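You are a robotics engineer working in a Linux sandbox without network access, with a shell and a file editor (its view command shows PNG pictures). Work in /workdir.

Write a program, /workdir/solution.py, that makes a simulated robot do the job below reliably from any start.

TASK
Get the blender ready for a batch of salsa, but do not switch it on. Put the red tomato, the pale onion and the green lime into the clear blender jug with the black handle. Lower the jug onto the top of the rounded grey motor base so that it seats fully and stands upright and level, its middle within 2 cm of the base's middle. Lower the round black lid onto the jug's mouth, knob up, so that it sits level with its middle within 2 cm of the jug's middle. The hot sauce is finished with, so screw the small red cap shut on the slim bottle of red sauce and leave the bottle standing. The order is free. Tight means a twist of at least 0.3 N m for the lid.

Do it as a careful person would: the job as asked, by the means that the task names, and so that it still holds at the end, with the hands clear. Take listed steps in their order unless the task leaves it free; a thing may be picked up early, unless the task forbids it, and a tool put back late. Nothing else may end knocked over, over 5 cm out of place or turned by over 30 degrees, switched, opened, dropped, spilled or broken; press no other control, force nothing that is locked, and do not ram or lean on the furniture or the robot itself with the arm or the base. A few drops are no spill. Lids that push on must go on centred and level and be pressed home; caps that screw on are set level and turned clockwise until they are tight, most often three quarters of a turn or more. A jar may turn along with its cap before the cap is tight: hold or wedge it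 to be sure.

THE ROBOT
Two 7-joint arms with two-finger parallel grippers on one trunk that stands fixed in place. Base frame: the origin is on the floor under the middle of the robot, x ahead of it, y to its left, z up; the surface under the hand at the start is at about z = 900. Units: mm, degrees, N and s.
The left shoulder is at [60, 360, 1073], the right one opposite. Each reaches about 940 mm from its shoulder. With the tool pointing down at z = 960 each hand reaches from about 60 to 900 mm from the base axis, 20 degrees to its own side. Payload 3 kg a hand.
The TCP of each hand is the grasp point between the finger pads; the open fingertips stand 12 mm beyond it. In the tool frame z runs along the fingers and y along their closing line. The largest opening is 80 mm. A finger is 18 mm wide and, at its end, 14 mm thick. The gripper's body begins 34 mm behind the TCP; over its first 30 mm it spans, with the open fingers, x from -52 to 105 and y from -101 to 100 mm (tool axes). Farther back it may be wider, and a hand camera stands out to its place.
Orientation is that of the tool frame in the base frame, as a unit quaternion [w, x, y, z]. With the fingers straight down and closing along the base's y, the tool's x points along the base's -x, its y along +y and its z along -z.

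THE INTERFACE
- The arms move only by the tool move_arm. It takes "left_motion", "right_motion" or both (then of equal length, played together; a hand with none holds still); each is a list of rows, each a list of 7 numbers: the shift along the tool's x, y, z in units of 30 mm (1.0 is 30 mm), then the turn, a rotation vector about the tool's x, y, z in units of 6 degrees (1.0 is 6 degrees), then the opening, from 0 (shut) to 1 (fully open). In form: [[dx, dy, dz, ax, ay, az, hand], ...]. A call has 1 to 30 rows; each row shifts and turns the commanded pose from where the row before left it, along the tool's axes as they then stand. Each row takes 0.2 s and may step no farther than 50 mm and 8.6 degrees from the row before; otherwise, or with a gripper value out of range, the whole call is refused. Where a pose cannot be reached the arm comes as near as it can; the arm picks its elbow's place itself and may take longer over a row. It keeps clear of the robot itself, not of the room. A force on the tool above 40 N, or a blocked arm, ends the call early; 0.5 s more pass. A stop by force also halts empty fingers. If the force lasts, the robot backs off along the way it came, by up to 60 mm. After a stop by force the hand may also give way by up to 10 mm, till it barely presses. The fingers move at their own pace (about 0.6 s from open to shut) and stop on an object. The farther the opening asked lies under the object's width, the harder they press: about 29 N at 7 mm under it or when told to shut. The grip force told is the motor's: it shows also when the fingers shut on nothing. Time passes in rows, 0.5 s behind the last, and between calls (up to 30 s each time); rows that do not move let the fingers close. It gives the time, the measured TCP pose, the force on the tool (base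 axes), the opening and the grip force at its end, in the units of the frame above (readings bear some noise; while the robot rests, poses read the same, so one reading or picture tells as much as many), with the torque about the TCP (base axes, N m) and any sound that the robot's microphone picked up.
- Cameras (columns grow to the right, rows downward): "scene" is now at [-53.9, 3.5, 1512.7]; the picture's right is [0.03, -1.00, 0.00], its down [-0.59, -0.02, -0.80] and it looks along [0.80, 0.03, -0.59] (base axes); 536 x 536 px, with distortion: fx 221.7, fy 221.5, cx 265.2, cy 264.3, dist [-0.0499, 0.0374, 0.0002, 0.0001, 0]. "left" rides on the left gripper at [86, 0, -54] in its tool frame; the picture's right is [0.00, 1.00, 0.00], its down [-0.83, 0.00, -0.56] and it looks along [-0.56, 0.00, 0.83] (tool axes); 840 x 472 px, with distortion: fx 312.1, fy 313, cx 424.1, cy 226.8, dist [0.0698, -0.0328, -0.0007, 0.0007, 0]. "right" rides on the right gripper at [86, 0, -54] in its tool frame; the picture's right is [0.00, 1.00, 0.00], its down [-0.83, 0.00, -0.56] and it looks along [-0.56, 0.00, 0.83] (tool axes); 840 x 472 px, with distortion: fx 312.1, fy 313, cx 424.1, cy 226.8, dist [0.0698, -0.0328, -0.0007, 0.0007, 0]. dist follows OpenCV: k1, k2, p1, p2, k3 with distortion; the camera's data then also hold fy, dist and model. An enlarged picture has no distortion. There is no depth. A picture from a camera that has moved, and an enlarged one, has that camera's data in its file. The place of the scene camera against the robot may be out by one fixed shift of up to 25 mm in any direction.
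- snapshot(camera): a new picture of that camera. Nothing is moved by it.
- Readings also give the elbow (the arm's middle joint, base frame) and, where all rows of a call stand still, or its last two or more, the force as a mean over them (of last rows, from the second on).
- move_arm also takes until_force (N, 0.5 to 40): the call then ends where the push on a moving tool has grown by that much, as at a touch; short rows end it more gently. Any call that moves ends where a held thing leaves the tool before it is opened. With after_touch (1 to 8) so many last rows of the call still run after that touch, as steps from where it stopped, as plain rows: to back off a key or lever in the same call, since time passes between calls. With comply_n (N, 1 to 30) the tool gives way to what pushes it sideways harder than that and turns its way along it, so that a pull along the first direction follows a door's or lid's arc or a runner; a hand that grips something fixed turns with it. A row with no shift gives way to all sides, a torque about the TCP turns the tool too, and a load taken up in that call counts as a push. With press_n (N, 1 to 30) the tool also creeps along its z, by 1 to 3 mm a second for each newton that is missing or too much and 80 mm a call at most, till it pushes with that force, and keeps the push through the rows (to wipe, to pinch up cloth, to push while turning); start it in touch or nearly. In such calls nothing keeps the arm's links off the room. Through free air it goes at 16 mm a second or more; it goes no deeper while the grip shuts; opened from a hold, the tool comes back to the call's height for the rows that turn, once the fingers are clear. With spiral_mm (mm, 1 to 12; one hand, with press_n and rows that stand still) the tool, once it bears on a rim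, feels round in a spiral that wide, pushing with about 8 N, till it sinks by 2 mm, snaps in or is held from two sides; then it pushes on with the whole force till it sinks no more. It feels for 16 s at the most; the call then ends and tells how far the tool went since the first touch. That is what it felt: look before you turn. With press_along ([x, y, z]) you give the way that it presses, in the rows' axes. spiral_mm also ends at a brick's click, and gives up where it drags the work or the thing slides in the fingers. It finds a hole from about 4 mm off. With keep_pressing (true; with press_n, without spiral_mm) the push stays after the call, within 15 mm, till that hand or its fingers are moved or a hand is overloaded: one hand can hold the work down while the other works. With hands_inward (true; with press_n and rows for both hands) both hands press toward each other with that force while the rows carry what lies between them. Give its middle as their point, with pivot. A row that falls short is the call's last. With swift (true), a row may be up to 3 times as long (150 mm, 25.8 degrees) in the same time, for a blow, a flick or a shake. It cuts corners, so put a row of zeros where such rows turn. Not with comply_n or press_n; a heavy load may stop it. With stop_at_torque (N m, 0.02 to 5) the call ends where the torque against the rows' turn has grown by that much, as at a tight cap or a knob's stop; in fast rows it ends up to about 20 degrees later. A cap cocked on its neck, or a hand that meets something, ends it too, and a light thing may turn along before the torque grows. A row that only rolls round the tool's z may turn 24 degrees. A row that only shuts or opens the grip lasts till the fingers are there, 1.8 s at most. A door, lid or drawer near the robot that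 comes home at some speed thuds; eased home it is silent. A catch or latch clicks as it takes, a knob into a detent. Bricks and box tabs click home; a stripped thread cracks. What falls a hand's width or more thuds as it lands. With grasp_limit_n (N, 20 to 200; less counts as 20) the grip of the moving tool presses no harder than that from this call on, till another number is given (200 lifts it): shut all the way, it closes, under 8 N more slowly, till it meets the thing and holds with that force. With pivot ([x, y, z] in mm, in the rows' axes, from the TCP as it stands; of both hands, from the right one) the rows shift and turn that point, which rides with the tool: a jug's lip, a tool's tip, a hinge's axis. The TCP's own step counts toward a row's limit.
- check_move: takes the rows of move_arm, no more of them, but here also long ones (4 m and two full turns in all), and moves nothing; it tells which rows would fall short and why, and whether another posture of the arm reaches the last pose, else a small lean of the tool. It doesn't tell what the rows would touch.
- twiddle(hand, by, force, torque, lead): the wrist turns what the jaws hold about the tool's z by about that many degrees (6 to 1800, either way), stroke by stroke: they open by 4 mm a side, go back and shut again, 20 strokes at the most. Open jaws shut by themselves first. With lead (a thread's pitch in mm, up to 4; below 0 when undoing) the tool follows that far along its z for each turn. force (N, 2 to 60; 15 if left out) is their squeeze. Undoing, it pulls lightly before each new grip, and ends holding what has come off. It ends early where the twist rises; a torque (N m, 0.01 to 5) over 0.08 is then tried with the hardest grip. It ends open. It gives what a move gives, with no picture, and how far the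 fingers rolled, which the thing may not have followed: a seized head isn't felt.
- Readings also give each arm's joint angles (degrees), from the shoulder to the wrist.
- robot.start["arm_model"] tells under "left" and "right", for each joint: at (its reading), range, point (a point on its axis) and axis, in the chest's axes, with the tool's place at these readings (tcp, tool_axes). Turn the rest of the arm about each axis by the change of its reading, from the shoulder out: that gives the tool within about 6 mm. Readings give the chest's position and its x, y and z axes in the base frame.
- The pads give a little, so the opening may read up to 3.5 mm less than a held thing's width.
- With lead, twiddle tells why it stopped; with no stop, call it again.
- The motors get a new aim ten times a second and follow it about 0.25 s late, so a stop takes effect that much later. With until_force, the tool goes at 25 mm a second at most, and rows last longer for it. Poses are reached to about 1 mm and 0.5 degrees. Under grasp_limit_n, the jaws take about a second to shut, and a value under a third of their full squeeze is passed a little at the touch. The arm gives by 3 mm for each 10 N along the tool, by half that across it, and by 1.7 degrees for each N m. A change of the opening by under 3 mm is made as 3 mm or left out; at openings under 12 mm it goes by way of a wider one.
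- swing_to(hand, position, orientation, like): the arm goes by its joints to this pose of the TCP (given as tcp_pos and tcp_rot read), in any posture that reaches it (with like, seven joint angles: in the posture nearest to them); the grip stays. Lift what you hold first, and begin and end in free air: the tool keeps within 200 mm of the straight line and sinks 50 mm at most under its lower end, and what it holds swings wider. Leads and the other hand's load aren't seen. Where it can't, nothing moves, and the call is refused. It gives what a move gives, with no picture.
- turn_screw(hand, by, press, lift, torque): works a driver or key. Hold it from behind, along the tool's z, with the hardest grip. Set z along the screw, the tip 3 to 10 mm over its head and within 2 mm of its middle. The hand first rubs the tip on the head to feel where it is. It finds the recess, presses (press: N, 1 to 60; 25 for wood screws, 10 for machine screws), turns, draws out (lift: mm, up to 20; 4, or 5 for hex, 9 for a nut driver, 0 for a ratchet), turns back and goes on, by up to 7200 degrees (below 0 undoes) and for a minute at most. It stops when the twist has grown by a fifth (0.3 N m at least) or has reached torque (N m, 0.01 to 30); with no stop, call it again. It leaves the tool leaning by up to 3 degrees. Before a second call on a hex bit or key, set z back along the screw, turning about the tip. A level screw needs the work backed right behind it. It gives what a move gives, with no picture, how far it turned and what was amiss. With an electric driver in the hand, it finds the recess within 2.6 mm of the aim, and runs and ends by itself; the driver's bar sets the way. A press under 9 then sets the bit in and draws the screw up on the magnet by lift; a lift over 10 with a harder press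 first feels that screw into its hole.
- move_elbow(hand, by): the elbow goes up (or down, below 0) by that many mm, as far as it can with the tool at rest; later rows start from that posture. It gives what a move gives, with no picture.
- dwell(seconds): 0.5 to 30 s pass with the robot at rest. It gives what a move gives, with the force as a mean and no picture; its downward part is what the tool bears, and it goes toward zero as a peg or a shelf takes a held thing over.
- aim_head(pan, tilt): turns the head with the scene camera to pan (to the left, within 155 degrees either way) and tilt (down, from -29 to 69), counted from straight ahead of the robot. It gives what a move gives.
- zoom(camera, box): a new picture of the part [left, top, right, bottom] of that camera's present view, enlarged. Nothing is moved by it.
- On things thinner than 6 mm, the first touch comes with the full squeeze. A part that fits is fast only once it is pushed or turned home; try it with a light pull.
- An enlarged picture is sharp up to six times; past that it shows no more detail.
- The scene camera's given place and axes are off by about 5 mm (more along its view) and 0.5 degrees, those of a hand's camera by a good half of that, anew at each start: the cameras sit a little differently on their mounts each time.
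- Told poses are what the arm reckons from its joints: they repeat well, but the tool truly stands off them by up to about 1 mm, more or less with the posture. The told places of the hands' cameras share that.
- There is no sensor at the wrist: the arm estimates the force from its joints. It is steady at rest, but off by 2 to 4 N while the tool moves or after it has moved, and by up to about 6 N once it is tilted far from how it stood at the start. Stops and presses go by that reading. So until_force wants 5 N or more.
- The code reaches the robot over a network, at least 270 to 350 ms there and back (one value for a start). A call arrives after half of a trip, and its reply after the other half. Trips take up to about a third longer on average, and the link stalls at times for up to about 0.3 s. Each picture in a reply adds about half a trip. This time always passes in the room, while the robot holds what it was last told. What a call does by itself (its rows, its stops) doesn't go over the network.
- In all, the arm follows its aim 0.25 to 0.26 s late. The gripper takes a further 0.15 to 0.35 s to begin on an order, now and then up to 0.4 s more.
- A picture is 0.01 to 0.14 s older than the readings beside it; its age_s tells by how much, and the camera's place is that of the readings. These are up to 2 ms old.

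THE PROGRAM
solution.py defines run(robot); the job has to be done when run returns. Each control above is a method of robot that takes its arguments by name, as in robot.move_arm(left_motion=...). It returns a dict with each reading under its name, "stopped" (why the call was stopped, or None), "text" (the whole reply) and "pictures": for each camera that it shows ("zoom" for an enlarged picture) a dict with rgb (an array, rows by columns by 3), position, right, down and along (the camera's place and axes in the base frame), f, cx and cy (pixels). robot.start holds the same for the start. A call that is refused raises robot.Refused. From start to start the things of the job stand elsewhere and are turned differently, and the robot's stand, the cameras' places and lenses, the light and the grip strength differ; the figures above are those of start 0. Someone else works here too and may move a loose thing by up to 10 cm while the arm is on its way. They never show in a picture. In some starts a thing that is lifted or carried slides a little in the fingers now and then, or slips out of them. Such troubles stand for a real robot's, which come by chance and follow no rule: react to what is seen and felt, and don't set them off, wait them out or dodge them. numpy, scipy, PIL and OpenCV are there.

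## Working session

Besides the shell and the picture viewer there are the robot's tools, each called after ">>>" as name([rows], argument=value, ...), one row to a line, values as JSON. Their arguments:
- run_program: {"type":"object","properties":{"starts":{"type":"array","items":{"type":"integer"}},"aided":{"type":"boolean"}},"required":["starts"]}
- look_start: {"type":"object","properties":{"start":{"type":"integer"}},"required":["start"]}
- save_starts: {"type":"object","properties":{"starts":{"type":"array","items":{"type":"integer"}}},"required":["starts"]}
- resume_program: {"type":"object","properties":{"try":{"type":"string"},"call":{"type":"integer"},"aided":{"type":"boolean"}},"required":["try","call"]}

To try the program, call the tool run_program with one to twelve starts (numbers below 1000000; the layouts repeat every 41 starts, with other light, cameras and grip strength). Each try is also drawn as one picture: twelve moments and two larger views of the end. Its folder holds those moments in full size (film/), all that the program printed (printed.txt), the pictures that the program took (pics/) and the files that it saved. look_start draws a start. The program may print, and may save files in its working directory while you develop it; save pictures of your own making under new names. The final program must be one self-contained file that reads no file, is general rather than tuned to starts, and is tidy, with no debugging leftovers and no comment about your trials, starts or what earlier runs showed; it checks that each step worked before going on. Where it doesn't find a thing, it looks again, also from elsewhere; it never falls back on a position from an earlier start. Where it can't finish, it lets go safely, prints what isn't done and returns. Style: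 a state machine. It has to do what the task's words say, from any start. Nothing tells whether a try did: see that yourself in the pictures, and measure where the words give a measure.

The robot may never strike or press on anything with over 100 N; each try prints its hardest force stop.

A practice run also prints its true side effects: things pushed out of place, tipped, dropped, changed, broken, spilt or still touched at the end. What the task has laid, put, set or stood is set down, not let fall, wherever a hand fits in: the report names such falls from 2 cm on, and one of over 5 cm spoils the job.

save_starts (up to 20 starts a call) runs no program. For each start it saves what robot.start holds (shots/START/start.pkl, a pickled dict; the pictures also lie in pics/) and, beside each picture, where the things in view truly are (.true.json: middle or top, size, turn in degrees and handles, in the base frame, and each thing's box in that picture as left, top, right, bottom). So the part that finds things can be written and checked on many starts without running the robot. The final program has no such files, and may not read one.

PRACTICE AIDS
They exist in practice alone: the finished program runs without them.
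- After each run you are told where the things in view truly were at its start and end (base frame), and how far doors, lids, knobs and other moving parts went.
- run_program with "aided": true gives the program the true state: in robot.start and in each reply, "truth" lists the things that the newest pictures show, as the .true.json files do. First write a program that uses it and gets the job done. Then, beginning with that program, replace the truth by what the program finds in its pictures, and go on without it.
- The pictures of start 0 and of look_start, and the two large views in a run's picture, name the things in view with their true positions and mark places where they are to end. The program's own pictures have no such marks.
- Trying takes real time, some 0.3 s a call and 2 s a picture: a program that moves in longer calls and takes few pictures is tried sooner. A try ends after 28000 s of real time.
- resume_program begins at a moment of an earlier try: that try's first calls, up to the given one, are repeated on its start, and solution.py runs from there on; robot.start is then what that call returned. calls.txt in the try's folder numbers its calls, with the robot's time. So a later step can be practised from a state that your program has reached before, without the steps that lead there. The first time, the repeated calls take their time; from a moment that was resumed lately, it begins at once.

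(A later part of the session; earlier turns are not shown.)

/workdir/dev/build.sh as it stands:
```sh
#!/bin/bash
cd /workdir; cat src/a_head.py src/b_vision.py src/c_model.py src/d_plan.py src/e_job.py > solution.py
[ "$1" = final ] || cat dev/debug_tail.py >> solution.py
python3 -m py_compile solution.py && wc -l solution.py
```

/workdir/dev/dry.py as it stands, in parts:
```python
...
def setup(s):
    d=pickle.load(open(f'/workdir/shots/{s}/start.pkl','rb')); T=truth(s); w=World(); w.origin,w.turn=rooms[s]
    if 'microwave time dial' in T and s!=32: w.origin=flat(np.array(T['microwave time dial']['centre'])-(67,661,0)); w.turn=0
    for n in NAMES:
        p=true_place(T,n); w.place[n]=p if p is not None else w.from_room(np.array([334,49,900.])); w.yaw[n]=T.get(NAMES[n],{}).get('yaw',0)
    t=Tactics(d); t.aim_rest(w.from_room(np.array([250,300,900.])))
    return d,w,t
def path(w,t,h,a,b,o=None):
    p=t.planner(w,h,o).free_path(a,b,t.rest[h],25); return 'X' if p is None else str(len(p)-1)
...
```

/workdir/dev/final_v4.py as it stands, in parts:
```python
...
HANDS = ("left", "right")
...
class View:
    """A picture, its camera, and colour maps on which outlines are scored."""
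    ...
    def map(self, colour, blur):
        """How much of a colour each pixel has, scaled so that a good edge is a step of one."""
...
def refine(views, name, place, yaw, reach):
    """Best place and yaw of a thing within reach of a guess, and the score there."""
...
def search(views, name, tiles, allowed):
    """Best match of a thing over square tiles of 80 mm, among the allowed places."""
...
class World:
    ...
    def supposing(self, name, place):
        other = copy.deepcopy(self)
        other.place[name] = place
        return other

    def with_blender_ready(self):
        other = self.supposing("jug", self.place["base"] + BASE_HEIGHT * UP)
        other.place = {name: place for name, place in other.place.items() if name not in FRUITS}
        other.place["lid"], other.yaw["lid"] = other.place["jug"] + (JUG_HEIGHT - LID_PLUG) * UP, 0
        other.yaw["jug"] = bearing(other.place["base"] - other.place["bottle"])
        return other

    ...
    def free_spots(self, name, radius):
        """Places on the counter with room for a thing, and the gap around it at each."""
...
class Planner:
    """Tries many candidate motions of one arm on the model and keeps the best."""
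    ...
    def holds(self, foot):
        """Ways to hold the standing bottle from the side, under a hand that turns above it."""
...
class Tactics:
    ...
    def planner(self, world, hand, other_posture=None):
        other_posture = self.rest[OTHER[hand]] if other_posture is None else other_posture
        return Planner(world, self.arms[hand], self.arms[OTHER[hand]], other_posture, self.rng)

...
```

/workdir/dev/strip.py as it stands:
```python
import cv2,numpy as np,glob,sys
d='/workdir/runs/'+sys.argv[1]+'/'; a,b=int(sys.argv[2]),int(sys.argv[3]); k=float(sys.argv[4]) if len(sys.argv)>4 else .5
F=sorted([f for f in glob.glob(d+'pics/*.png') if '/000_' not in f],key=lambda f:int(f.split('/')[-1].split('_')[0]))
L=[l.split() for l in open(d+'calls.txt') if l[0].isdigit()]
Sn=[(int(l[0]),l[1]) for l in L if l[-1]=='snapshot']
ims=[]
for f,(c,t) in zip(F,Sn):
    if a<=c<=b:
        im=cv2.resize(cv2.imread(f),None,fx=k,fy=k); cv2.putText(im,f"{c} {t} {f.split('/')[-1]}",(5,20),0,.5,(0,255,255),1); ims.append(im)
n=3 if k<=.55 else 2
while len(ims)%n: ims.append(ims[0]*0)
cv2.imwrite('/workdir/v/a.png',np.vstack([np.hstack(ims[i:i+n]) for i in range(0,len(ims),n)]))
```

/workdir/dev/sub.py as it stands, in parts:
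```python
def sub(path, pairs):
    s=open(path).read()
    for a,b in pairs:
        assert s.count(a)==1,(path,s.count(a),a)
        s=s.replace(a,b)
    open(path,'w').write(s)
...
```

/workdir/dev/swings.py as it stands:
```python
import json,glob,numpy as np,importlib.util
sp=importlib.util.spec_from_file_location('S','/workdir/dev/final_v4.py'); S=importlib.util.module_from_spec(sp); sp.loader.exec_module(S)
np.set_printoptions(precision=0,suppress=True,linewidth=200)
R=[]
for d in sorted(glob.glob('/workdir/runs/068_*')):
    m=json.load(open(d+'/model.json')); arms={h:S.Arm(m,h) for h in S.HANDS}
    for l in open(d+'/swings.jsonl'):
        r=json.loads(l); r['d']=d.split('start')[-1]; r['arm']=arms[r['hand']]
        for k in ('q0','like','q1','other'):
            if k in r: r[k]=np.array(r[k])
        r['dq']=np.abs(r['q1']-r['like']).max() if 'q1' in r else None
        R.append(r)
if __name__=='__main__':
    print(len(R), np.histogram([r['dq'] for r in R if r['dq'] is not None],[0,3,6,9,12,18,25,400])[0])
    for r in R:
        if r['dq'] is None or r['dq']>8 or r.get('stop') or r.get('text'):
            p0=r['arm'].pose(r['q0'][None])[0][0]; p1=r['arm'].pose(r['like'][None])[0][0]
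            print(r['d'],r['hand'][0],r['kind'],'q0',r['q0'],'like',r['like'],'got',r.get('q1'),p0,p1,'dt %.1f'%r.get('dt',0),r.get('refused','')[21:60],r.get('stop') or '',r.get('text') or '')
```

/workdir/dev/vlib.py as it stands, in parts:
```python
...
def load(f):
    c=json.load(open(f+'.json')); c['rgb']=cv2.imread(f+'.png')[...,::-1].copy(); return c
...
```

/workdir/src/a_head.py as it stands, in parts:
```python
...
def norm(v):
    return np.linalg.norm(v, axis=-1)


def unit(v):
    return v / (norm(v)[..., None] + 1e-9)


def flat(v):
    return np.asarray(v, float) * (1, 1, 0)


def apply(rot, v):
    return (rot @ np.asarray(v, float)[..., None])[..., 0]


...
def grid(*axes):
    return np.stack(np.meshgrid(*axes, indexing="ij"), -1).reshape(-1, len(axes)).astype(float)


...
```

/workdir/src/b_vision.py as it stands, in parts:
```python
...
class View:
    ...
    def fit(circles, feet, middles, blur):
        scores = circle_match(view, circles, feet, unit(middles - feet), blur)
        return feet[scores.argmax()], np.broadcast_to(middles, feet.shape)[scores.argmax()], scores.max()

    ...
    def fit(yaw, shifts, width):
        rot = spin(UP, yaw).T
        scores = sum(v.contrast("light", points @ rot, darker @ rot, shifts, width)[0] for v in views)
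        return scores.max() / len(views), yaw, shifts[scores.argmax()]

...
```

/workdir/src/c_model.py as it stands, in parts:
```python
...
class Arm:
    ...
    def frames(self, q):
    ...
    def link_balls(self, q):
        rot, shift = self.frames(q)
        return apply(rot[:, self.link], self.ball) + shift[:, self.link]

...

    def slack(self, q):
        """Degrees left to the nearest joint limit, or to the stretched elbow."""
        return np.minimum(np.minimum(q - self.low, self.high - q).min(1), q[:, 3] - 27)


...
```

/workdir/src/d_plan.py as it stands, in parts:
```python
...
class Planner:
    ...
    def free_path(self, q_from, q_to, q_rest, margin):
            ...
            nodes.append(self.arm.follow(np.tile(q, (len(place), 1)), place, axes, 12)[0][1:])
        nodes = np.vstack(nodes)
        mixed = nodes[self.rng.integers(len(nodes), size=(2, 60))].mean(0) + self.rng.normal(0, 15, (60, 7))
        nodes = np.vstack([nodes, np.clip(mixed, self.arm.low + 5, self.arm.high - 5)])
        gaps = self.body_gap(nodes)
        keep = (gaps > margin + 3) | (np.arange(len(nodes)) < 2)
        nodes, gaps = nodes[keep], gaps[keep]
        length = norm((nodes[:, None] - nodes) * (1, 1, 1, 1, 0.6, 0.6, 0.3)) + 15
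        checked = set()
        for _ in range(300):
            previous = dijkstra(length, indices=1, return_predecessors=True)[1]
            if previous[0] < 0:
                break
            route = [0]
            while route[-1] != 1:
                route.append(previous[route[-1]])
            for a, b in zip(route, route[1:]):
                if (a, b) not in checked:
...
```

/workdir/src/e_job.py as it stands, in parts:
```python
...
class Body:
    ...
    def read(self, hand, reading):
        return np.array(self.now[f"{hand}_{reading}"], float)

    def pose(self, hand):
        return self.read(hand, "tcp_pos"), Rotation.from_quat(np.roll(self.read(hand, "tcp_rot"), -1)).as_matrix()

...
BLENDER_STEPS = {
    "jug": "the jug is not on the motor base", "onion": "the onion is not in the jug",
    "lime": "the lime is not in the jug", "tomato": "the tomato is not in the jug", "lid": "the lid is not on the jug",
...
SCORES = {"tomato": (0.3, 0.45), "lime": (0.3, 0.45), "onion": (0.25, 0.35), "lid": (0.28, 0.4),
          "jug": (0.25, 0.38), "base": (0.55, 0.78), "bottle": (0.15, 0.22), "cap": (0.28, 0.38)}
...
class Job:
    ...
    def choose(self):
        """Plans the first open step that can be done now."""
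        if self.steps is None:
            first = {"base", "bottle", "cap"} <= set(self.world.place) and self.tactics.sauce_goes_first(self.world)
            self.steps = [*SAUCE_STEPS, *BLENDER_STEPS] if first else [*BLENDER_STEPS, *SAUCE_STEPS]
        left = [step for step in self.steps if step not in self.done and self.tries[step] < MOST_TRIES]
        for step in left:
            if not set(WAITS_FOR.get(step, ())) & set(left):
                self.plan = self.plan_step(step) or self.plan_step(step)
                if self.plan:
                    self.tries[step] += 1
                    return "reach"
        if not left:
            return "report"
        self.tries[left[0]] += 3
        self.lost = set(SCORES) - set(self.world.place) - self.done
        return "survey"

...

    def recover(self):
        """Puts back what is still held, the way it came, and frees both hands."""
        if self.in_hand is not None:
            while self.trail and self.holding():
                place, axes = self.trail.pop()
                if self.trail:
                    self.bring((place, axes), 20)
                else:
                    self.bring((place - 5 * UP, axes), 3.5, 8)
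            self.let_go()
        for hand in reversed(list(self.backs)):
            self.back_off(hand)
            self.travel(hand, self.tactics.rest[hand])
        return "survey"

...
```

```bash
cd /workdir; cat > dev/swings2.py <<'E'
exec(open('/workdir/dev/swings.py').read().split("if __name__")[0])
import matplotlib; matplotlib.use('Agg'); import matplotlib.pyplot as plt
def elbow(r,q):
    b=r['arm'].link_balls(q[None])[0]; e=(b[3]+b[4])/2; s=1 if r['hand']=='left' else -1
    return e*(1,s,1)
fig,ax=plt.subplots(1,3,figsize=(15,6))
for r in R:
    e=elbow(r,r['like']); r['e']=e
    if r['dq'] is None: c,z,g='k',3,None
    else:
        g=elbow(r,r['q1']); r['de']=np.linalg.norm(g-e); c,z=('r',2) if r['de']>20 else ('c',1)
    for a,(i,j) in zip(ax,[(0,1),(0,2),(1,2)]):
        a.plot(e[i],e[j],'.',c=c,zorder=z,ms=3 if c=='c' else 8)
        if c=='r': a.plot([e[i],g[i]],[e[j],g[j]],'r',lw=.6)
    if c=='r': print(r['d'],r['hand'][0],'like',r['like'],'elbow',e,'->',g,'tcp',r['arm'].pose(r['like'][None])[0][0],'de %.0f'%r['de'])
for a,t in zip(ax,['x-y','x-z','y-z']): a.set_title(t); a.set_aspect('equal'); a.grid()
plt.tight_layout(); plt.savefig('/workdir/v/a.png',dpi=85)
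E
python3 dev/swings2.py
```

```text
Traceback (most recent call last):
  File "/workdir/dev/swings2.py", line 2, in <module>
    import matplotlib; matplotlib.use('Agg'); import matplotlib.pyplot as plt
    ^^^^^^^^^^^^^^^^^
ModuleNotFoundError: No module named 'matplotlib'
```

View /workdir/v/a.png

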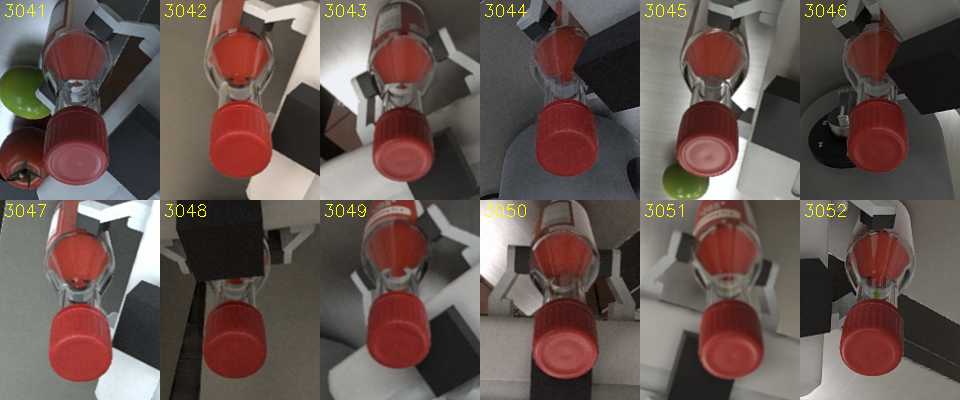

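```bash
cd /workdir; cat > dev/swings2.py <<'E'
exec(open('/workdir/dev/swings.py').read().split("if __name__")[0])
import cv2
def elbow(r,q):
    b=r['arm'].link_balls(q[None])[0]; e=(b[3]+b[4])/2; s=1 if r['hand']=='left' else -1
    return e*(1,s,1)
im=np.full((460,1380,3),255,np.uint8); C=np.array([60,360,1150])
def px(e,k,i,j): return (int(230+460*k+(e[i]-C[i])*.6),int(230-(e[j]-C[j])*.6))
P=[(0,1),(0,2),(1,2)]
for r in R:
    r['e']=e=elbow(r,r['like']); r['g']=None if r['dq'] is None else elbow(r,r['q1']); r['de']=None if r['dq'] is None else np.linalg.norm(r['g']-e)
for r in sorted(R,key=lambda r:1e3 if r['de'] is None else r['de']):
    e,g=r['e'],r['g']; c=(0,0,0) if g is None else (0,0,255) if r['de']>20 else (220,200,0)
    for k,(i,j) in enumerate(P):
        cv2.circle(im,px(e,k,i,j),1 if c[0] else 3,c,-1)
        if c[2]: cv2.line(im,px(e,k,i,j),px(g,k,i,j),c,1)
    if c[2]: print(r['d'],r['hand'][0],'like',r['like'],'elbow',e,'->',g,'tcp',r['arm'].pose(r['like'][None])[0][0],'de %.0f'%r['de'])
for k,t in enumerate(['x-y','x-z','y-z']): cv2.putText(im,t,(460*k+10,20),0,.6,(0,0,0),1)
cv2.imwrite('/workdir/v/a.png',im)
E
python3 dev/swings2.py
```

```text
22 r like [ 125.  -41.  -95.  129. -144.   12.  101.] elbow [ 249.  489. 1306.] -> [ 255.  503. 1292.] tcp [ 537.  -29. 1032.] de 20
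22 r like [  84.  -43.  -62.  121. -104.   51.   67.] elbow [ 115.  552. 1331.] -> [ 107.  537. 1343.] tcp [ 675. -337. 1289.] de 20
22 r like [ 84. -43. -63. 121. -94.  50.  57.] elbow [ 115.  552. 1331.] -> [ 106.  538. 1343.] tcp [ 670. -332. 1276.] de 20
22 r like [ 85. -40. -63. 120. -96.  48.  61.] elbow [ 118.  541. 1339.] -> [ 110.  526. 1350.] tcp [ 676. -321. 1280.] de 21
3021 r like [-120.   84.  110.  153.  -17.   62.  -67.] elbow [ -29.  669. 1132.] -> [ -34.  662. 1152.] tcp [ 413. -320. 1111.] de 21
3 r like [ 63. -53. -64. 115.   4.  70. -67.] elbow [  19.  599. 1292.] -> [  17.  583. 1308.] tcp [ 543. -460. 1277.] de 23
14 r like [ 64. -70. -69. 158. -89.  36.  20.] elbow [   2.  651. 1210.] -> [  -2.  639. 1231.] tcp [ 499. -321. 1079.] de 24
28 r like [ 28. -64. -43. 130. -14.  90. -46.] elbow [-141.  530. 1267.] -> [-142.  504. 1286.] tcp [ 347. -533. 1251.] de 32
31 r like [ 36. -62. -43. 127. -13.  87. -47.] elbow [-108.  552. 1277.] -> [-113.  522. 1298.] tcp [ 388. -499. 1271.] de 37
28 r like [ 28. -65. -43. 130. -16.  91. -45.] elbow [-144.  532. 1262.] -> [-144.  502. 1285.] tcp [ 343. -539. 1251.] de 38
31 r like [ 36. -62. -43. 127. -14.  87. -47.] elbow [-109.  554. 1274.] -> [-114.  522. 1297.] tcp [ 385. -504. 1272.] de 40
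3043 l like [ -14.   42.   73.  116. -156.   11.  113.] elbow [ 301.  339. 1292.] -> [ 325.  359. 1264.] tcp [ 385. -199. 1026.] de 42
22 r like [ 65. -63. -61. 118. -19.  64. -47.] elbow [  15.  629. 1252.] -> [   3.  594. 1294.] tcp [ 552. -479. 1274.] de 56
22 r like [ 65. -63. -61. 118. -19.  64. -47.] elbow [  14.  629. 1252.] -> [   1.  592. 1295.] tcp [ 551. -479. 1274.] de 58
14 r like [ 45. -57. -42. 121. -10.  90. -51.] elbow [ -66.  563. 1295.] -> [ -79.  511. 1327.] tcp [ 409. -452. 1301.] de 63
14 r like [ 45. -58. -42. 121. -10.  91. -51.] elbow [ -66.  565. 1294.] -> [ -78.  511. 1328.] tcp [ 408. -454. 1302.] de 65
28 l like [  8. -44.  -4. 117. -30.  89.   3.] elbow [-100.  386. 1356.] -> [ -81.  463. 1349.] tcp [ 388.  449. 1405.] de 79
28 r like [ 40. -58. -43. 121. -13.  85. -45.] elbow [ -84.  556. 1291.] -> [ -91.  483. 1335.] tcp [ 417. -499. 1312.] de 85
1009 r like [ 42. -58. -43. 120. -12.  84. -47.] elbow [ -75.  560. 1294.] -> [ -83.  486. 1338.] tcp [ 426. -484. 1313.] de 86
28 r like [ 40. -59. -43. 121. -13.  85. -45.] elbow [ -85.  557. 1290.] -> [ -92.  484. 1334.] tcp [ 416. -501. 1312.] de 86
1009 r like [ 43. -58. -43. 120. -13.  84. -46.] elbow [ -76.  561. 1292.] -> [ -84.  486. 1338.] tcp [ 424. -487. 1313.] de 88
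3043 r like [ 44. -59. -43. 115.  -8. 101. -55.] elbow [ -73.  565. 1289.] -> [ -83.  489. 1337.] tcp [ 372. -488. 1320.] de 90
3043 r like [ 44. -59. -43. 115.  -9. 101. -55.] elbow [ -74.  567. 1287.] -> [ -84.  488. 1337.] tcp [ 371. -491. 1320.] de 93
28 r like [ 76. -53. -43. 110.  -6.  79. -44.] elbow [  61.  584. 1311.] -> [  14.  516. 1357.] tcp [ 469. -273. 1393.] de 94
3021 r like [ 75. -57. -42. 111. -22.  77. -30.] elbow [  53.  599. 1295.] -> [   2.  533. 1344.] tcp [ 491. -323. 1396.] de 96
3021 r like [ 75. -58. -42. 111. -22.  78. -29.] elbow [  54.  601. 1293.] -> [   1.  531. 1345.] tcp [ 491. -326. 1397.] de 102
31 r like [-106.   64.  121.  105.  -22.   65.  -40.] elbow [  58.  634. 1251.] -> [  31.  564. 1326.] tcp [ 587. -499. 1357.] de 106
14 l like [ 61. -71. -33. 169. -39.  -5. -43.] elbow [ -33.  624. 1241.] -> [ -60.  549. 1311.] tcp [ 334.  145. 1317.] de 106
28 r like [-33.  71. 116. 101. -24.  60. -43.] elbow [ 340.  456. 1211.] -> [ 262.  454. 1312.] tcp [ 454.   83. 1346.] de 128
28 r like [ 67. -69. -57. 107. -16.  96. -63.] elbow [  14.  644. 1227.] -> [ -11.  560. 1322.] tcp [ 462. -519. 1290.] de 129
28 r like [ 67. -70. -57. 107. -17.  97. -62.] elbow [  14.  646. 1224.] -> [ -13.  561. 1320.] tcp [ 461. -522. 1290.] de 132
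3 r like [ 76. -72. -56. 110. -19.  97. -60.] elbow [  59.  655. 1213.] -> [  12.  575. 1314.] tcp [ 471. -445. 1282.] de 136
3 r like [ 76. -71. -56. 110. -18.  97. -60.] elbow [  59.  652. 1219.] -> [  13.  566. 1322.] tcp [ 472. -440. 1281.] de 143
28 l like [ 35. -59. -24. 137. -88.  50.  47.] elbow [-109.  522. 1300.] -> [ -34.  310. 1382.] tcp [ 471.  454. 1432.] de 239
3 r like [ 51. -62. -43. 109. -15.  92. -44.] elbow [ -57.  590. 1273.] -> [ -39.  370. 1384.] tcp [ 409. -516. 1376.] de 248
31 r like [-109.   81.  108.  121.  -11.   32.  -60.] elbow [  33.  677. 1147.] -> [  73.  469. 1381.] tcp [ 620. -568. 1262.] de 315
```

View /workdir/v/a.png

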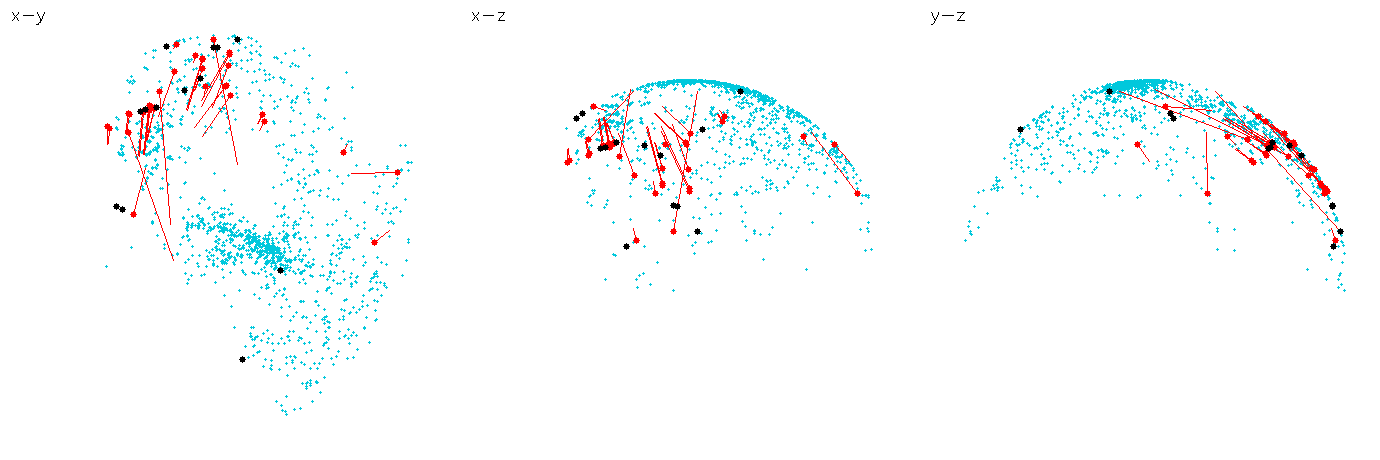

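```bash
cd /workdir; cat > dev/swings3.py <<'E'
exec(open('/workdir/dev/swings.py').read().split("if __name__")[0])
import cv2
def feat(r,q):
    a=r['arm']; rot,sh=a.frames(q[None]); P=(S.apply(rot,a.point)+sh)[0]; s,e,w=P[0],P[3],P[4]
    p,ax=a.pose(q[None]); u=S.unit(w-s); d=(e-s)-((e-s)@u)*u; up=S.unit(S.UP-u[2]*u)
    sw=np.degrees(np.arctan2(d@np.cross(u,up),d@up))*(1 if r['hand']=='right' else -1)
    return dict(sw=sw,dz=d[2],we=w[2]-e[2],te=p[0,2]-e[2],el=np.degrees(np.arcsin(u[2])),e=e,reach=np.linalg.norm(w-s),q4=q[3])
im=np.full((500,1400,3),255,np.uint8)
for r in R:
    r['f']=f=feat(r,r['like']); r['g']=g=None if r['dq'] is None else feat(r,r['q1']); r['de']=None if g is None else np.linalg.norm(f['e']-g['e'])
def pts(f): return [(int(230+f['sw']*1.7),int(300-f['we']*.7)),(int(700+f['sw']*1.7),int(300-f['el']*3)),(int(1160+f['sw']*1.7),int(300-f['te']*.6))]
for r in sorted(R,key=lambda r:1e3 if r['de'] is None else r['de']):
    f,g=r['f'],r['g']; c=(0,0,0) if g is None else (0,0,255) if r['de']>22 else (220,200,0)
    for k,p in enumerate(pts(f)):
        cv2.circle(im,p,1 if c[0] else 3,c,-1)
        if c[2]: cv2.line(im,p,pts(g)[k],c,1)
    if c[2] and __name__=='__main__': print(r['d'],r['hand'][0],' '.join(f"{k} {f[k]:.0f}>{g[k]:.0f}" for k in f if k!='e'))
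for k,t in enumerate(['swivel / wrist-elbow z','swivel / elevation','swivel / tcp-elbow z']): cv2.putText(im,t,(460*k+10,20),0,.6,(0,0,0),1)
cv2.imwrite('/workdir/v/a.png',im)
E
python3 dev/swings3.py
```

```text
3 r sw 62>57 dz 95>109 we 82>70 te -15>-31 el 35>36 reach 519>520 q4 115>115
14 r sw 68>63 dz 114>135 we -41>-61 te -131>-152 el 19>19 reach 302>302 q4 158>158
28 r sw 70>63 dz 63>81 we 149>133 te -16>-34 el 50>50 reach 450>449 q4 130>130
31 r sw 68>60 dz 66>86 we 151>133 te -6>-27 el 50>51 reach 464>463 q4 127>127
28 r sw 71>63 dz 58>79 we 153>134 te -11>-34 el 49>50 reach 450>450 q4 130>130
31 r sw 69>61 dz 62>84 we 154>135 te -2>-25 el 50>51 reach 465>464 q4 127>127
3043 l sw 40>48 dz 188>168 we -143>-135 te -266>-237 el 8>6 reach 513>504 q4 116>118
22 r sw 73>61 dz 60>98 we 115>82 te 22>-20 el 36>37 reach 504>503 q4 118>119
22 r sw 73>61 dz 60>99 we 116>81 te 22>-21 el 36>37 reach 504>502 q4 118>119
14 r sw 65>52 dz 67>98 we 163>137 te 6>-26 el 52>53 reach 492>490 q4 121>121
14 r sw 66>52 dz 65>97 we 166>138 te 8>-26 el 52>53 reach 493>493 q4 121>121
28 l sw 7>28 dz 87>76 we 196>210 te 48>57 el 69>70 reach 511>518 q4 117>115
28 r sw 67>48 dz 63>104 we 166>131 te 21>-23 el 51>53 reach 493>492 q4 121>121
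1009 r sw 66>47 dz 66>107 we 164>128 te 19>-25 el 51>53 reach 495>494 q4 120>121
28 r sw 68>49 dz 62>104 we 168>132 te 22>-22 el 51>53 reach 493>492 q4 121>121
1009 r sw 67>47 dz 64>106 we 166>129 te 21>-25 el 51>53 reach 495>494 q4 120>120
3043 r sw 72>51 dz 48>92 we 193>155 te 30>-17 el 52>54 reach 519>518 q4 115>115
3043 r sw 73>51 dz 46>91 we 195>155 te 33>-17 el 52>54 reach 519>518 q4 115>115
28 r sw 66>43 dz 58>98 we 193>160 te 82>37 el 53>55 reach 539>541 q4 110>110
3021 r sw 73>50 dz 42>88 we 210>169 te 101>52 el 54>56 reach 536>532 q4 111>112
3021 r sw 74>49 dz 40>88 we 213>170 te 103>52 el 54>56 reach 536>534 q4 111>111
31 r sw 80>55 dz 30>98 we 171>113 te 106>31 el 39>41 reach 560>558 q4 105>105
14 l sw 48>37 dz 152>175 we 6>-7 te 76>7 el 46>46 reach 241>323 q4 169>154
28 r sw 88>56 dz 7>97 we 168>93 te 135>35 el 32>35 reach 575>574 q4 101>101
28 r sw 87>56 dz 11>96 we 186>113 te 62>-32 el 38>41 reach 552>551 q4 107>107
28 r sw 88>57 dz 7>96 we 190>113 te 66>-31 el 38>41 reach 551>549 q4 107>108
3 r sw 90>59 dz 0>93 we 194>113 te 68>-32 el 38>41 reach 540>537 q4 110>111
3 r sw 88>56 dz 6>101 we 189>107 te 62>-41 el 38>41 reach 540>537 q4 110>111
28 l sw 47>-16 dz 95>122 we 138>141 te 132>51 el 61>58 reach 417>529 q4 137>113
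3 r sw 82>20 dz 19>117 we 231>151 te 103>-7 el 53>58 reach 543>547 q4 109>108
31 r sw 88>18 dz 7>209 we 92>-68 te 115>-119 el 20>28 reach 490>516 q4 121>116
```

View /workdir/v/a.png

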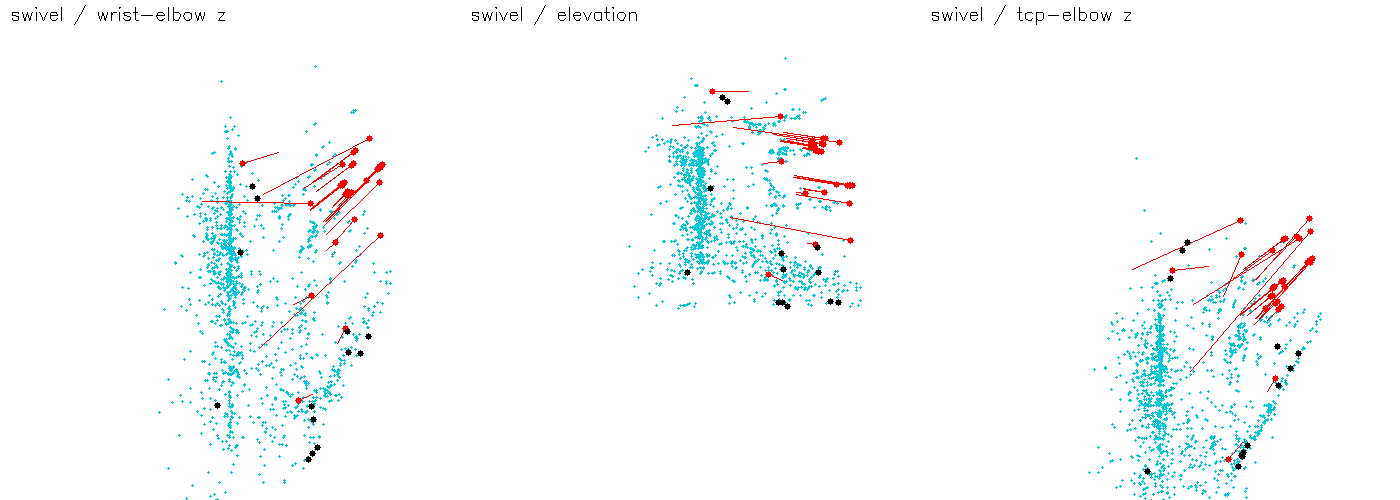

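```bash
cd /workdir; cat > dev/swings4.py <<'E'
__name__='x'
exec(open('/workdir/dev/swings3.py').read())
im=np.full((600,1000,3),255,np.uint8)
def p(f): return (int(600+f['te']*2.2),int(540-f['dz']*2.2))
for t in range(-250,200,50): cv2.line(im,p(dict(te=t,dz=-30)),p(dict(te=t,dz=260)),(230,230,230)); cv2.putText(im,str(t),p(dict(te=t,dz=-20)),0,.4,(0,0,0))
for t in range(0,260,50): cv2.line(im,p(dict(te=-280,dz=t)),p(dict(te=200,dz=t)),(230,230,230)); cv2.putText(im,str(t),p(dict(te=-270,dz=t)),0,.4,(0,0,0))
for r in sorted(R,key=lambda r:1e3 if r['de'] is None else r['de']):
    f,g=r['f'],r['g']; c=(0,0,0) if g is None else (0,0,255) if r['de']>22 else (0,160,255) if r['de']>10 else (220,200,0)
    cv2.circle(im,p(f),1 if c[0] else 3,c,-1)
    if c[2]: cv2.line(im,p(f),p(g),c,1)
cv2.imwrite('/workdir/v/a.png',im)
print([ (k,round(float(v))) for k,v in feat(R[0],np.array([6,-38,1,102,-1,120,-19.])).items() if k!='e'])
E
python3 dev/swings4.py; grep -l "no free way" runs/0[5-6]*/printed.txt
```

```text
[('sw', -2), ('dz', 68), ('we', 242), ('te', 30), ('el', 72), ('reach', 571), ('q4', 102)]
```

View /workdir/v/a.png

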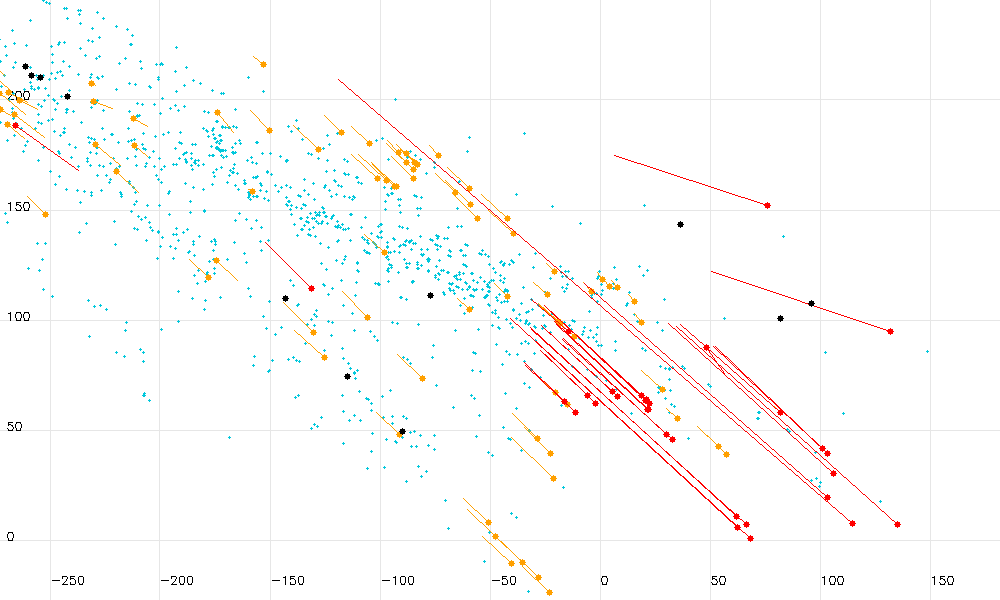

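```bash
cd /workdir; cat dev/sub.py; cat > dev/ed1.py <<'E'
import sys; sys.path.insert(0,'/workdir/dev')
from sub import sub
sub('/workdir/src/c_model.py',[('''    def slack(self, q):''','''    def droops(self, q):
        """Whether the elbow is swung out sideways and not well above the tool. A swing would raise it unasked."""
        one_side, other_side = self.link_balls(q)[:, 3:5, 2].T
        return (np.abs(one_side - other_side) > 30) & ((one_side + other_side) / 2 < self.pose(q)[0][:, 2] + 45)

    def slack(self, q):''')])
sub('/workdir/src/d_plan.py',[('''        checked = set()
''','''        drooping = sum(self.arm.droops((t * nodes[:, None] + (1 - t) * nodes).reshape(-1, 7)) for t in (0, 0.2, 0.4))
        length += 150 * (drooping.reshape(length.shape) + drooping.reshape(length.shape).T)
        checked = set()
''')])
E
python3 dev/ed1.py; dev/build.sh final; cp solution.py dev/try.py; cp dev/final_v4.py solution.py
cat > dev/swings5.py <<'E'
__name__='x'
exec(open('/workdir/dev/swings3.py').read().replace('final_v4','try').replace("exec(open('/workdir/dev/swings.py').read()","exec(open('/workdir/dev/swings.py').read().replace('final_v4','try')"))
fl=np.array([r['arm'].droops(r['like'][None])[0] for r in R]); de=np.array([-1 if r['de'] is None else r['de'] for r in R])
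for a,b in ((-2,-.5),(0,10),(10,22),(22,50),(50,999)):
    m=(de>=a)&(de<b); print(a,b,m.sum(),fl[m].sum())
for r,f in zip(R,fl):
    if r['de'] and r['de']>22 and not f: print(r['d'],r['hand'],r['like'],r['q1'],r['de'])
E
python3 dev/swings5.py; sed -n 1,40p dev/dry.py; cat dev/par.sh; nproc
```

```text
def sub(path, pairs):
    s=open(path).read()
    for a,b in pairs:
        assert s.count(a)==1,(path,s.count(a),a)
        s=s.replace(a,b)
    open(path,'w').write(s)
def cut(path, start, end, new):
    s=open(path).read(); assert s.count(start)==1,(path,start,s.count(start)); i=s.index(start); j=s.index(end,i+1) if end else len(s)
    open(path,'w').write(s[:i]+new+s[j:])
1671 solution.py
-2 -0.5 45 0
0 10 1783 47
10 22 80 21
22 50 7 5
50 999 24 22
14 right [ 64. -70. -69. 158. -89.  36.  20.] [ 62. -66. -68. 158. -87.  33.  20.] 23.960108820275817
28 left [  8. -44.  -4. 117. -30.  89.   3.] [ 30. -46. -13. 115. -41.  98.  12.] 79.01305994839129
28 left [ 35. -59. -24. 137. -88.  50.  47.] [ -16.  -33.   16.  113.  136.  -33. -148.] 238.98117576219798
3043 left [ -14.   42.   73.  116. -156.   11.  113.] [ -18.   50.   77.  118. -148.   15.   99.] 42.41913396986254
exec(open('/workdir/dev/vlib.py').read())
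for f in ('c_model','d_plan'): exec(compile(open(f'/workdir/src/{f}.py').read(),f,'exec'))
rooms=pickle.load(open('/workdir/dev/rooms.pkl','rb'))
def setup(s):
    d=pickle.load(open(f'/workdir/shots/{s}/start.pkl','rb')); T=truth(s); w=World(); w.origin,w.turn=rooms[s]
    if 'microwave time dial' in T and s!=32: w.origin=flat(np.array(T['microwave time dial']['centre'])-(67,661,0)); w.turn=0
    for n in NAMES:
        p=true_place(T,n); w.place[n]=p if p is not None else w.from_room(np.array([334,49,900.])); w.yaw[n]=T.get(NAMES[n],{}).get('yaw',0)
    t=Tactics(d); t.aim_rest(w.from_room(np.array([250,300,900.])))
    return d,w,t
def path(w,t,h,a,b,o=None):
    p=t.planner(w,h,o).free_path(a,b,t.rest[h],25); return 'X' if p is None else str(len(p)-1)
if __name__=='__main__':
  for s in map(int,sys.argv[1:]):
    d,w,t=setup(s); t0=time.time(); out=f'{s:2d} '; home=w.place['bottle']
    B,S=('jug',)+FRUITS+('lid',),('cap','screw','home')
    for step in S+B if t.sauce_goes_first(w) else B+S:
        if step=='home' and norm(w.place['bottle']-home)<35: continue
        if step=='screw':
            p=t.screwing(w,3)
            if p is None: out+='SCREW-NONE '
            else: out+=f'hold:{p.hand[0]}{p.cost:.0f}[{path(w,t,p.hand,t.rest[p.hand],p.q_before)}{path(w,t,OTHER[p.hand],t.rest[OTHER[p.hand]],p.turn.q_before,p.q)}] '
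            continue
        for k in range(4):
            if step=='jug': p=t.onto_base(w)
            elif step=='lid': p=t.onto_jug(w)
            elif step=='cap': p=t.onto_bottle(w)
            elif step=='home': p=t.back_to(w,'bottle',home)
            else: p=t.into_jug(w,step)
            if p is None: out+=f'{step[:3].upper()}-NONE '; break
            a=path(w,t,p.hand,t.rest[p.hand],p.q_before)
            w.place[p.name]=p.foot; w.yaw[p.name]+=p.turn
            if p.name in FRUITS and p.goal=='jug' or p.goal=='bottle': del w.place[p.name]
            if p.name=='lid' and p.goal=='jug': w.place['lid']=p.foot-12*UP
            q=t.arms[p.hand].follow(p.q_end[None],(p.end-60*p.end_axes[:,2])[None],p.end_axes[None],8)[0][0]
            out+=f'{p.name[:3]}{">" if p.goal=="counter" else ""}:{p.hand[0]}{p.cost:.0f}/{p.lean:.0f}[{a}{path(w,t,p.hand,q,t.rest[p.hand])}] '
            if p.goal!='counter': break
    print(out,f'{time.time()-t0:.0f}s',flush=True)
#!/bin/bash
# par.sh script args... : splits args over two processes
export OMP_NUM_THREADS=1 OPENBLAS_NUM_THREADS=1; s=$1; shift; a=(); b=(); i=0
for x in "$@"; do if (( i%2 )); then b+=($x); else a+=($x); fi; ((i++)); done
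python3 $s "${a[@]}" > /tmp/a.txt 2>&1 & python3 $s "${b[@]}" > /tmp/b.txt 2>&1; wait; cat /tmp/a.txt /tmp/b.txt | sort -n
2
```

```bash
cd /workdir; cat > dev/routes.py <<'E'
import sys
src=open('/workdir/dev/dry.py').read().split("if __name__")[0]; exec(src)
old={}; exec(open('/workdir/dev/final_v4.py').read(),old)
def stages(route,stage=45):
    return np.vstack([np.linspace(a,b,int(np.abs((b-a)*(1,1,1,1,.7,.7,.3)).max()//stage)+2)[1:] for a,b in zip(route,route[1:])])
for s in map(int,sys.argv[1:]):
    d,w,t=setup(s); rng=np.random.default_rng(s); res={0:[],1:[]}
    if s%2: w=w.with_blender_ready()
    spots,_=w.free_spots('bottle',24); n=0
    for k in range(40):
        h=HANDS[k%2]; w2=w.supposing('bottle',spots[rng.integers(len(spots))]); pl=t.planner(w2,h); b=pl.holds(w2.place['bottle'])
        if not len(b.cost) or b.cost[0]>60: continue
        for a,c in ((t.rest[h],b.q_before[0]),(b.q_before[0],t.rest[h])):
            for v,f in enumerate((old['Planner'].free_path,Planner.free_path)):
                t0=time.time(); r=f(pl,a,c,t.rest[h],25)
                res[v].append((1,0,0,0) if r is None else (0,pl.arm.droops(stages(r)).any(),len(stages(r)),time.time()-t0))
        n+=1
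        if n==6: break
    print(s,len(res[0]),*[f"| none {np.sum(res[v],0)[0]:.0f} droop {np.sum(res[v],0)[1]:.0f} stages {np.mean(res[v],0)[2]:.1f} t {np.mean(res[v],0)[3]:.1f}" for v in (0,1) if res[v]],flush=True)
E
time dev/par.sh dev/routes.py 9 25 28 3 14 22 31 7 12 18
```

```text
3 12 | none 0 droop 2 stages 3.6 t 0.1 | none 0 droop 0 stages 3.8 t 0.3
7 12 | none 0 droop 4 stages 3.3 t 0.2 | none 0 droop 0 stages 3.7 t 0.3
9 12 | none 2 droop 2 stages 3.1 t 0.1 | none 0 droop 0 stages 3.9 t 0.4
12 12 | none 0 droop 0 stages 3.0 t 0.1 | none 0 droop 0 stages 3.0 t 0.2
14 12 | none 0 droop 2 stages 3.0 t 0.1 | none 0 droop 0 stages 3.2 t 0.3
18 12 | none 0 droop 4 stages 3.3 t 0.1 | none 0 droop 0 stages 3.5 t 0.2
22 12 | none 0 droop 2 stages 3.2 t 0.1 | none 0 droop 0 stages 3.4 t 0.3
25 12 | none 0 droop 4 stages 3.8 t 0.4 | none 0 droop 1 stages 4.2 t 0.4
28 12 | none 0 droop 4 stages 2.8 t 0.1 | none 0 droop 0 stages 3.2 t 0.2
31 12 | none 0 droop 0 stages 3.8 t 0.3 | none 0 droop 0 stages 4.1 t 0.6
real	0m37.954s
user	1m8.808s
sys	0m1.222s
```

```bash
cd /workdir; cat > dev/endcheck.py <<'E'
import sys,json,glob,numpy as np,cv2,importlib.util
sp=importlib.util.spec_from_file_location('S','/workdir/dev/final_v4.py'); S=importlib.util.module_from_spec(sp); sp.loader.exec_module(S)
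np.set_printoptions(precision=0,suppress=True)
def pic(f):
    j=json.load(open(f+'.json')); j['rgb']=cv2.imread(f+'.png')[...,::-1].copy(); return j
for d in sys.argv[1:]:
    F=sorted([f[:-4] for f in glob.glob(d+'/pics/*.png') if 'scene' not in f],key=lambda f:int(f.split('/')[-1].split('_')[0]))
    first=[S.View(pic(f)) for f in F[:4]]; last=[S.View(pic(f)) for f in F[-2:]]
    tiles=S.grid(np.arange(560,900,80),np.arange(-260,160,80),[900]); base=S.search(first,'base',tiles,lambda p:np.ones(len(p),bool))[0]
    o=f"{d[-4:]} {base}"
    for name,z in (('jug',150),('lid',343)):
        k=base+z*S.UP
        for v in last:
            a=S.refine([v],name,k,0,10); b=S.refine([v],name,k,0,40)
            o+=f" | {name} {a[2]:.2f} {b[2]:.2f} {(b[0]-k)[:2]}"
    print(o,flush=True)
E
time dev/par.sh dev/endcheck.py runs/066_start304[2-9] runs/066_start305? runs/064_start303?
```

```text
3030 [ 800. -118.  900.] | jug 0.67 0.67 [ 2. -3.] | jug 0.62 0.68 [2. 1.] | lid 0.00 0.00 [-53. -53.] | lid 0.00 0.03 [-47. -33.]
3031 [658. -99. 900.] | jug 0.56 0.56 [ 0. -3.] | jug 0.51 0.57 [2. 2.] | lid 0.00 0.00 [-53. -53.] | lid 0.58 0.58 [-3. -0.]
3032 [ 830. -140.  900.] | jug 0.61 0.62 [-5.  6.] | jug 0.70 0.69 [7. 4.] | lid 0.00 0.00 [-53. -53.] | lid 0.00 0.00 [-53. -53.]
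3033 [637. -40. 900.] | jug 0.36 0.36 [-3.  3.] | jug 0.65 0.63 [ 4. -3.] | lid 0.39 0.39 [1. 4.] | lid 0.49 0.49 [ 0. -6.]
3034 [ 700. -100.  900.] | jug 0.65 0.65 [-2.  6.] | jug 0.49 0.55 [ 5. -4.] | lid 0.00 0.00 [-53. -53.] | lid 0.40 0.40 [ 2. -8.]
3035 [621. -91. 900.] | jug 0.32 0.36 [-4. -2.] | jug 0.54 0.54 [2. 0.] | lid 0.15 0.15 [-7. -0.] | lid 0.58 0.58 [3. 1.]
3036 [644. -18. 900.] | jug 0.57 0.57 [ 0. -5.] | jug 0.61 0.61 [ 2. -4.] | lid 0.41 0.41 [-5.  1.] | lid 0.49 0.49 [-3. -7.]
3037 [ 719. -138.  900.] | jug 0.59 0.59 [-1. -4.] | jug 0.56 0.56 [ 4. -2.] | lid 0.00 0.00 [-53. -53.] | lid 0.35 0.35 [9. 2.]
3038 [724. -59. 900.] | jug 0.63 0.63 [-1.  2.] | jug 0.63 0.63 [-0. -1.] | lid 0.00 0.00 [-53. -53.] | lid 0.00 0.03 [-36.  25.]
3039 [659.  99. 900.] | jug 0.60 0.60 [2. 2.] | jug 0.58 0.58 [0. 0.] | lid 0.49 0.49 [3. 3.] | lid 0.00 0.03 [-49. -47.]
3042 [816. -91. 900.] | jug 0.68 0.68 [0. 2.] | jug 0.57 0.69 [2. 7.] | lid 0.00 0.00 [-53. -53.] | lid 0.00 0.00 [-53. -53.]
3043 [ 613. -157.  900.] | jug 0.23 0.25 [21. -4.] | jug 0.28 0.37 [28. -2.] | lid 0.00 0.05 [-36.  29.] | lid 0.20 0.63 [23. -3.]
3044 [ 669. -139.  900.] | jug 0.39 0.38 [ 2. -3.] | jug 0.53 0.63 [-2. -0.] | lid 0.00 0.00 [-53. -53.] | lid 0.58 0.58 [-6. -1.]
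3045 [777. -70. 900.] | jug 0.58 0.57 [-1. -2.] | jug 0.65 0.66 [ 1. -5.] | lid 0.00 0.00 [-53. -53.] | lid 0.00 0.00 [-41. -30.]
3046 [584. -69. 900.] | jug 0.28 0.31 [-5.  3.] | jug 0.53 0.53 [ 2. -3.] | lid 0.43 0.43 [-5.  7.] | lid 0.63 0.63 [ 1. -5.]
3047 [706. -59. 900.] | jug 0.64 0.64 [ 2. -3.] | jug 0.64 0.64 [3. 1.] | lid 0.00 0.00 [-53. -53.] | lid 0.17 0.17 [ 0. -0.]
3048 [593. -90. 900.] | jug 0.27 0.28 [-3.  4.] | jug 0.38 0.39 [1. 1.] | lid 0.35 0.37 [-11.  15.] | lid 0.70 0.70 [ 2. -3.]
3049 [ 694. -100.  900.] | jug 0.66 0.66 [2. 4.] | jug 0.29 0.27 [-36. -17.] | lid 0.00 0.00 [-53. -53.] | lid 0.45 0.45 [  2. -10.]
3050 [ 733. -132.  900.] | jug 0.71 0.71 [ 3. -9.] | jug 0.56 0.64 [-1. -4.] | lid 0.00 0.00 [-53. -53.] | lid 0.28 0.28 [ 1. -7.]
3051 [ 732. -158.  900.] | jug 0.58 0.58 [-4.  4.] | jug 0.59 0.59 [ 9. -1.] | lid 0.00 0.00 [-53. -53.] | lid 0.31 0.32 [ 8. -1.]
3052 [846. -23. 900.] | jug 0.65 0.65 [-8. -2.] | jug 0.66 0.67 [5. 3.] | lid 0.00 0.00 [-53. -53.] | lid 0.00 0.00 [-53. -53.]
real	0m22.285s
user	0m39.899s
sys	0m1.897s
```

```bash
cd /workdir; cat > dev/ed2.py <<'E'
import sys; sys.path.insert(0,'/workdir/dev')
from sub import sub
sub('/workdir/src/e_job.py',[('''        if not left:
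            return "report"
''','''        if not left:
            return "inspect"
'''),('''    def recover(self):''','''    def inspect(self):
        """Sees whether the closed jug has stayed on the middle of the base."""
        world = self.world
        if {"jug", "lid"} <= self.done & set(world.place):
            fits = [refine([view], name, world.place[name], world.yaw[name], 40)
                    for view in self.overview.values() for name in ("jug", "lid")]
            place, _, score = max(fits, key=lambda fit: fit[2])
            if score < SCORES["jug"][0] or norm(flat(place - world.place["base"])) > 18:
                self.done.discard("jug")
        return "report"

    def recover(self):'''),('"the jug is not on the motor base"','"the jug is not centred on the motor base"')])
E
python3 dev/ed2.py; grep -c snapshot runs/068_start3021/calls.txt; python3 dev/strip.py 068_start3021 1 40 .75
```

```text
6
```

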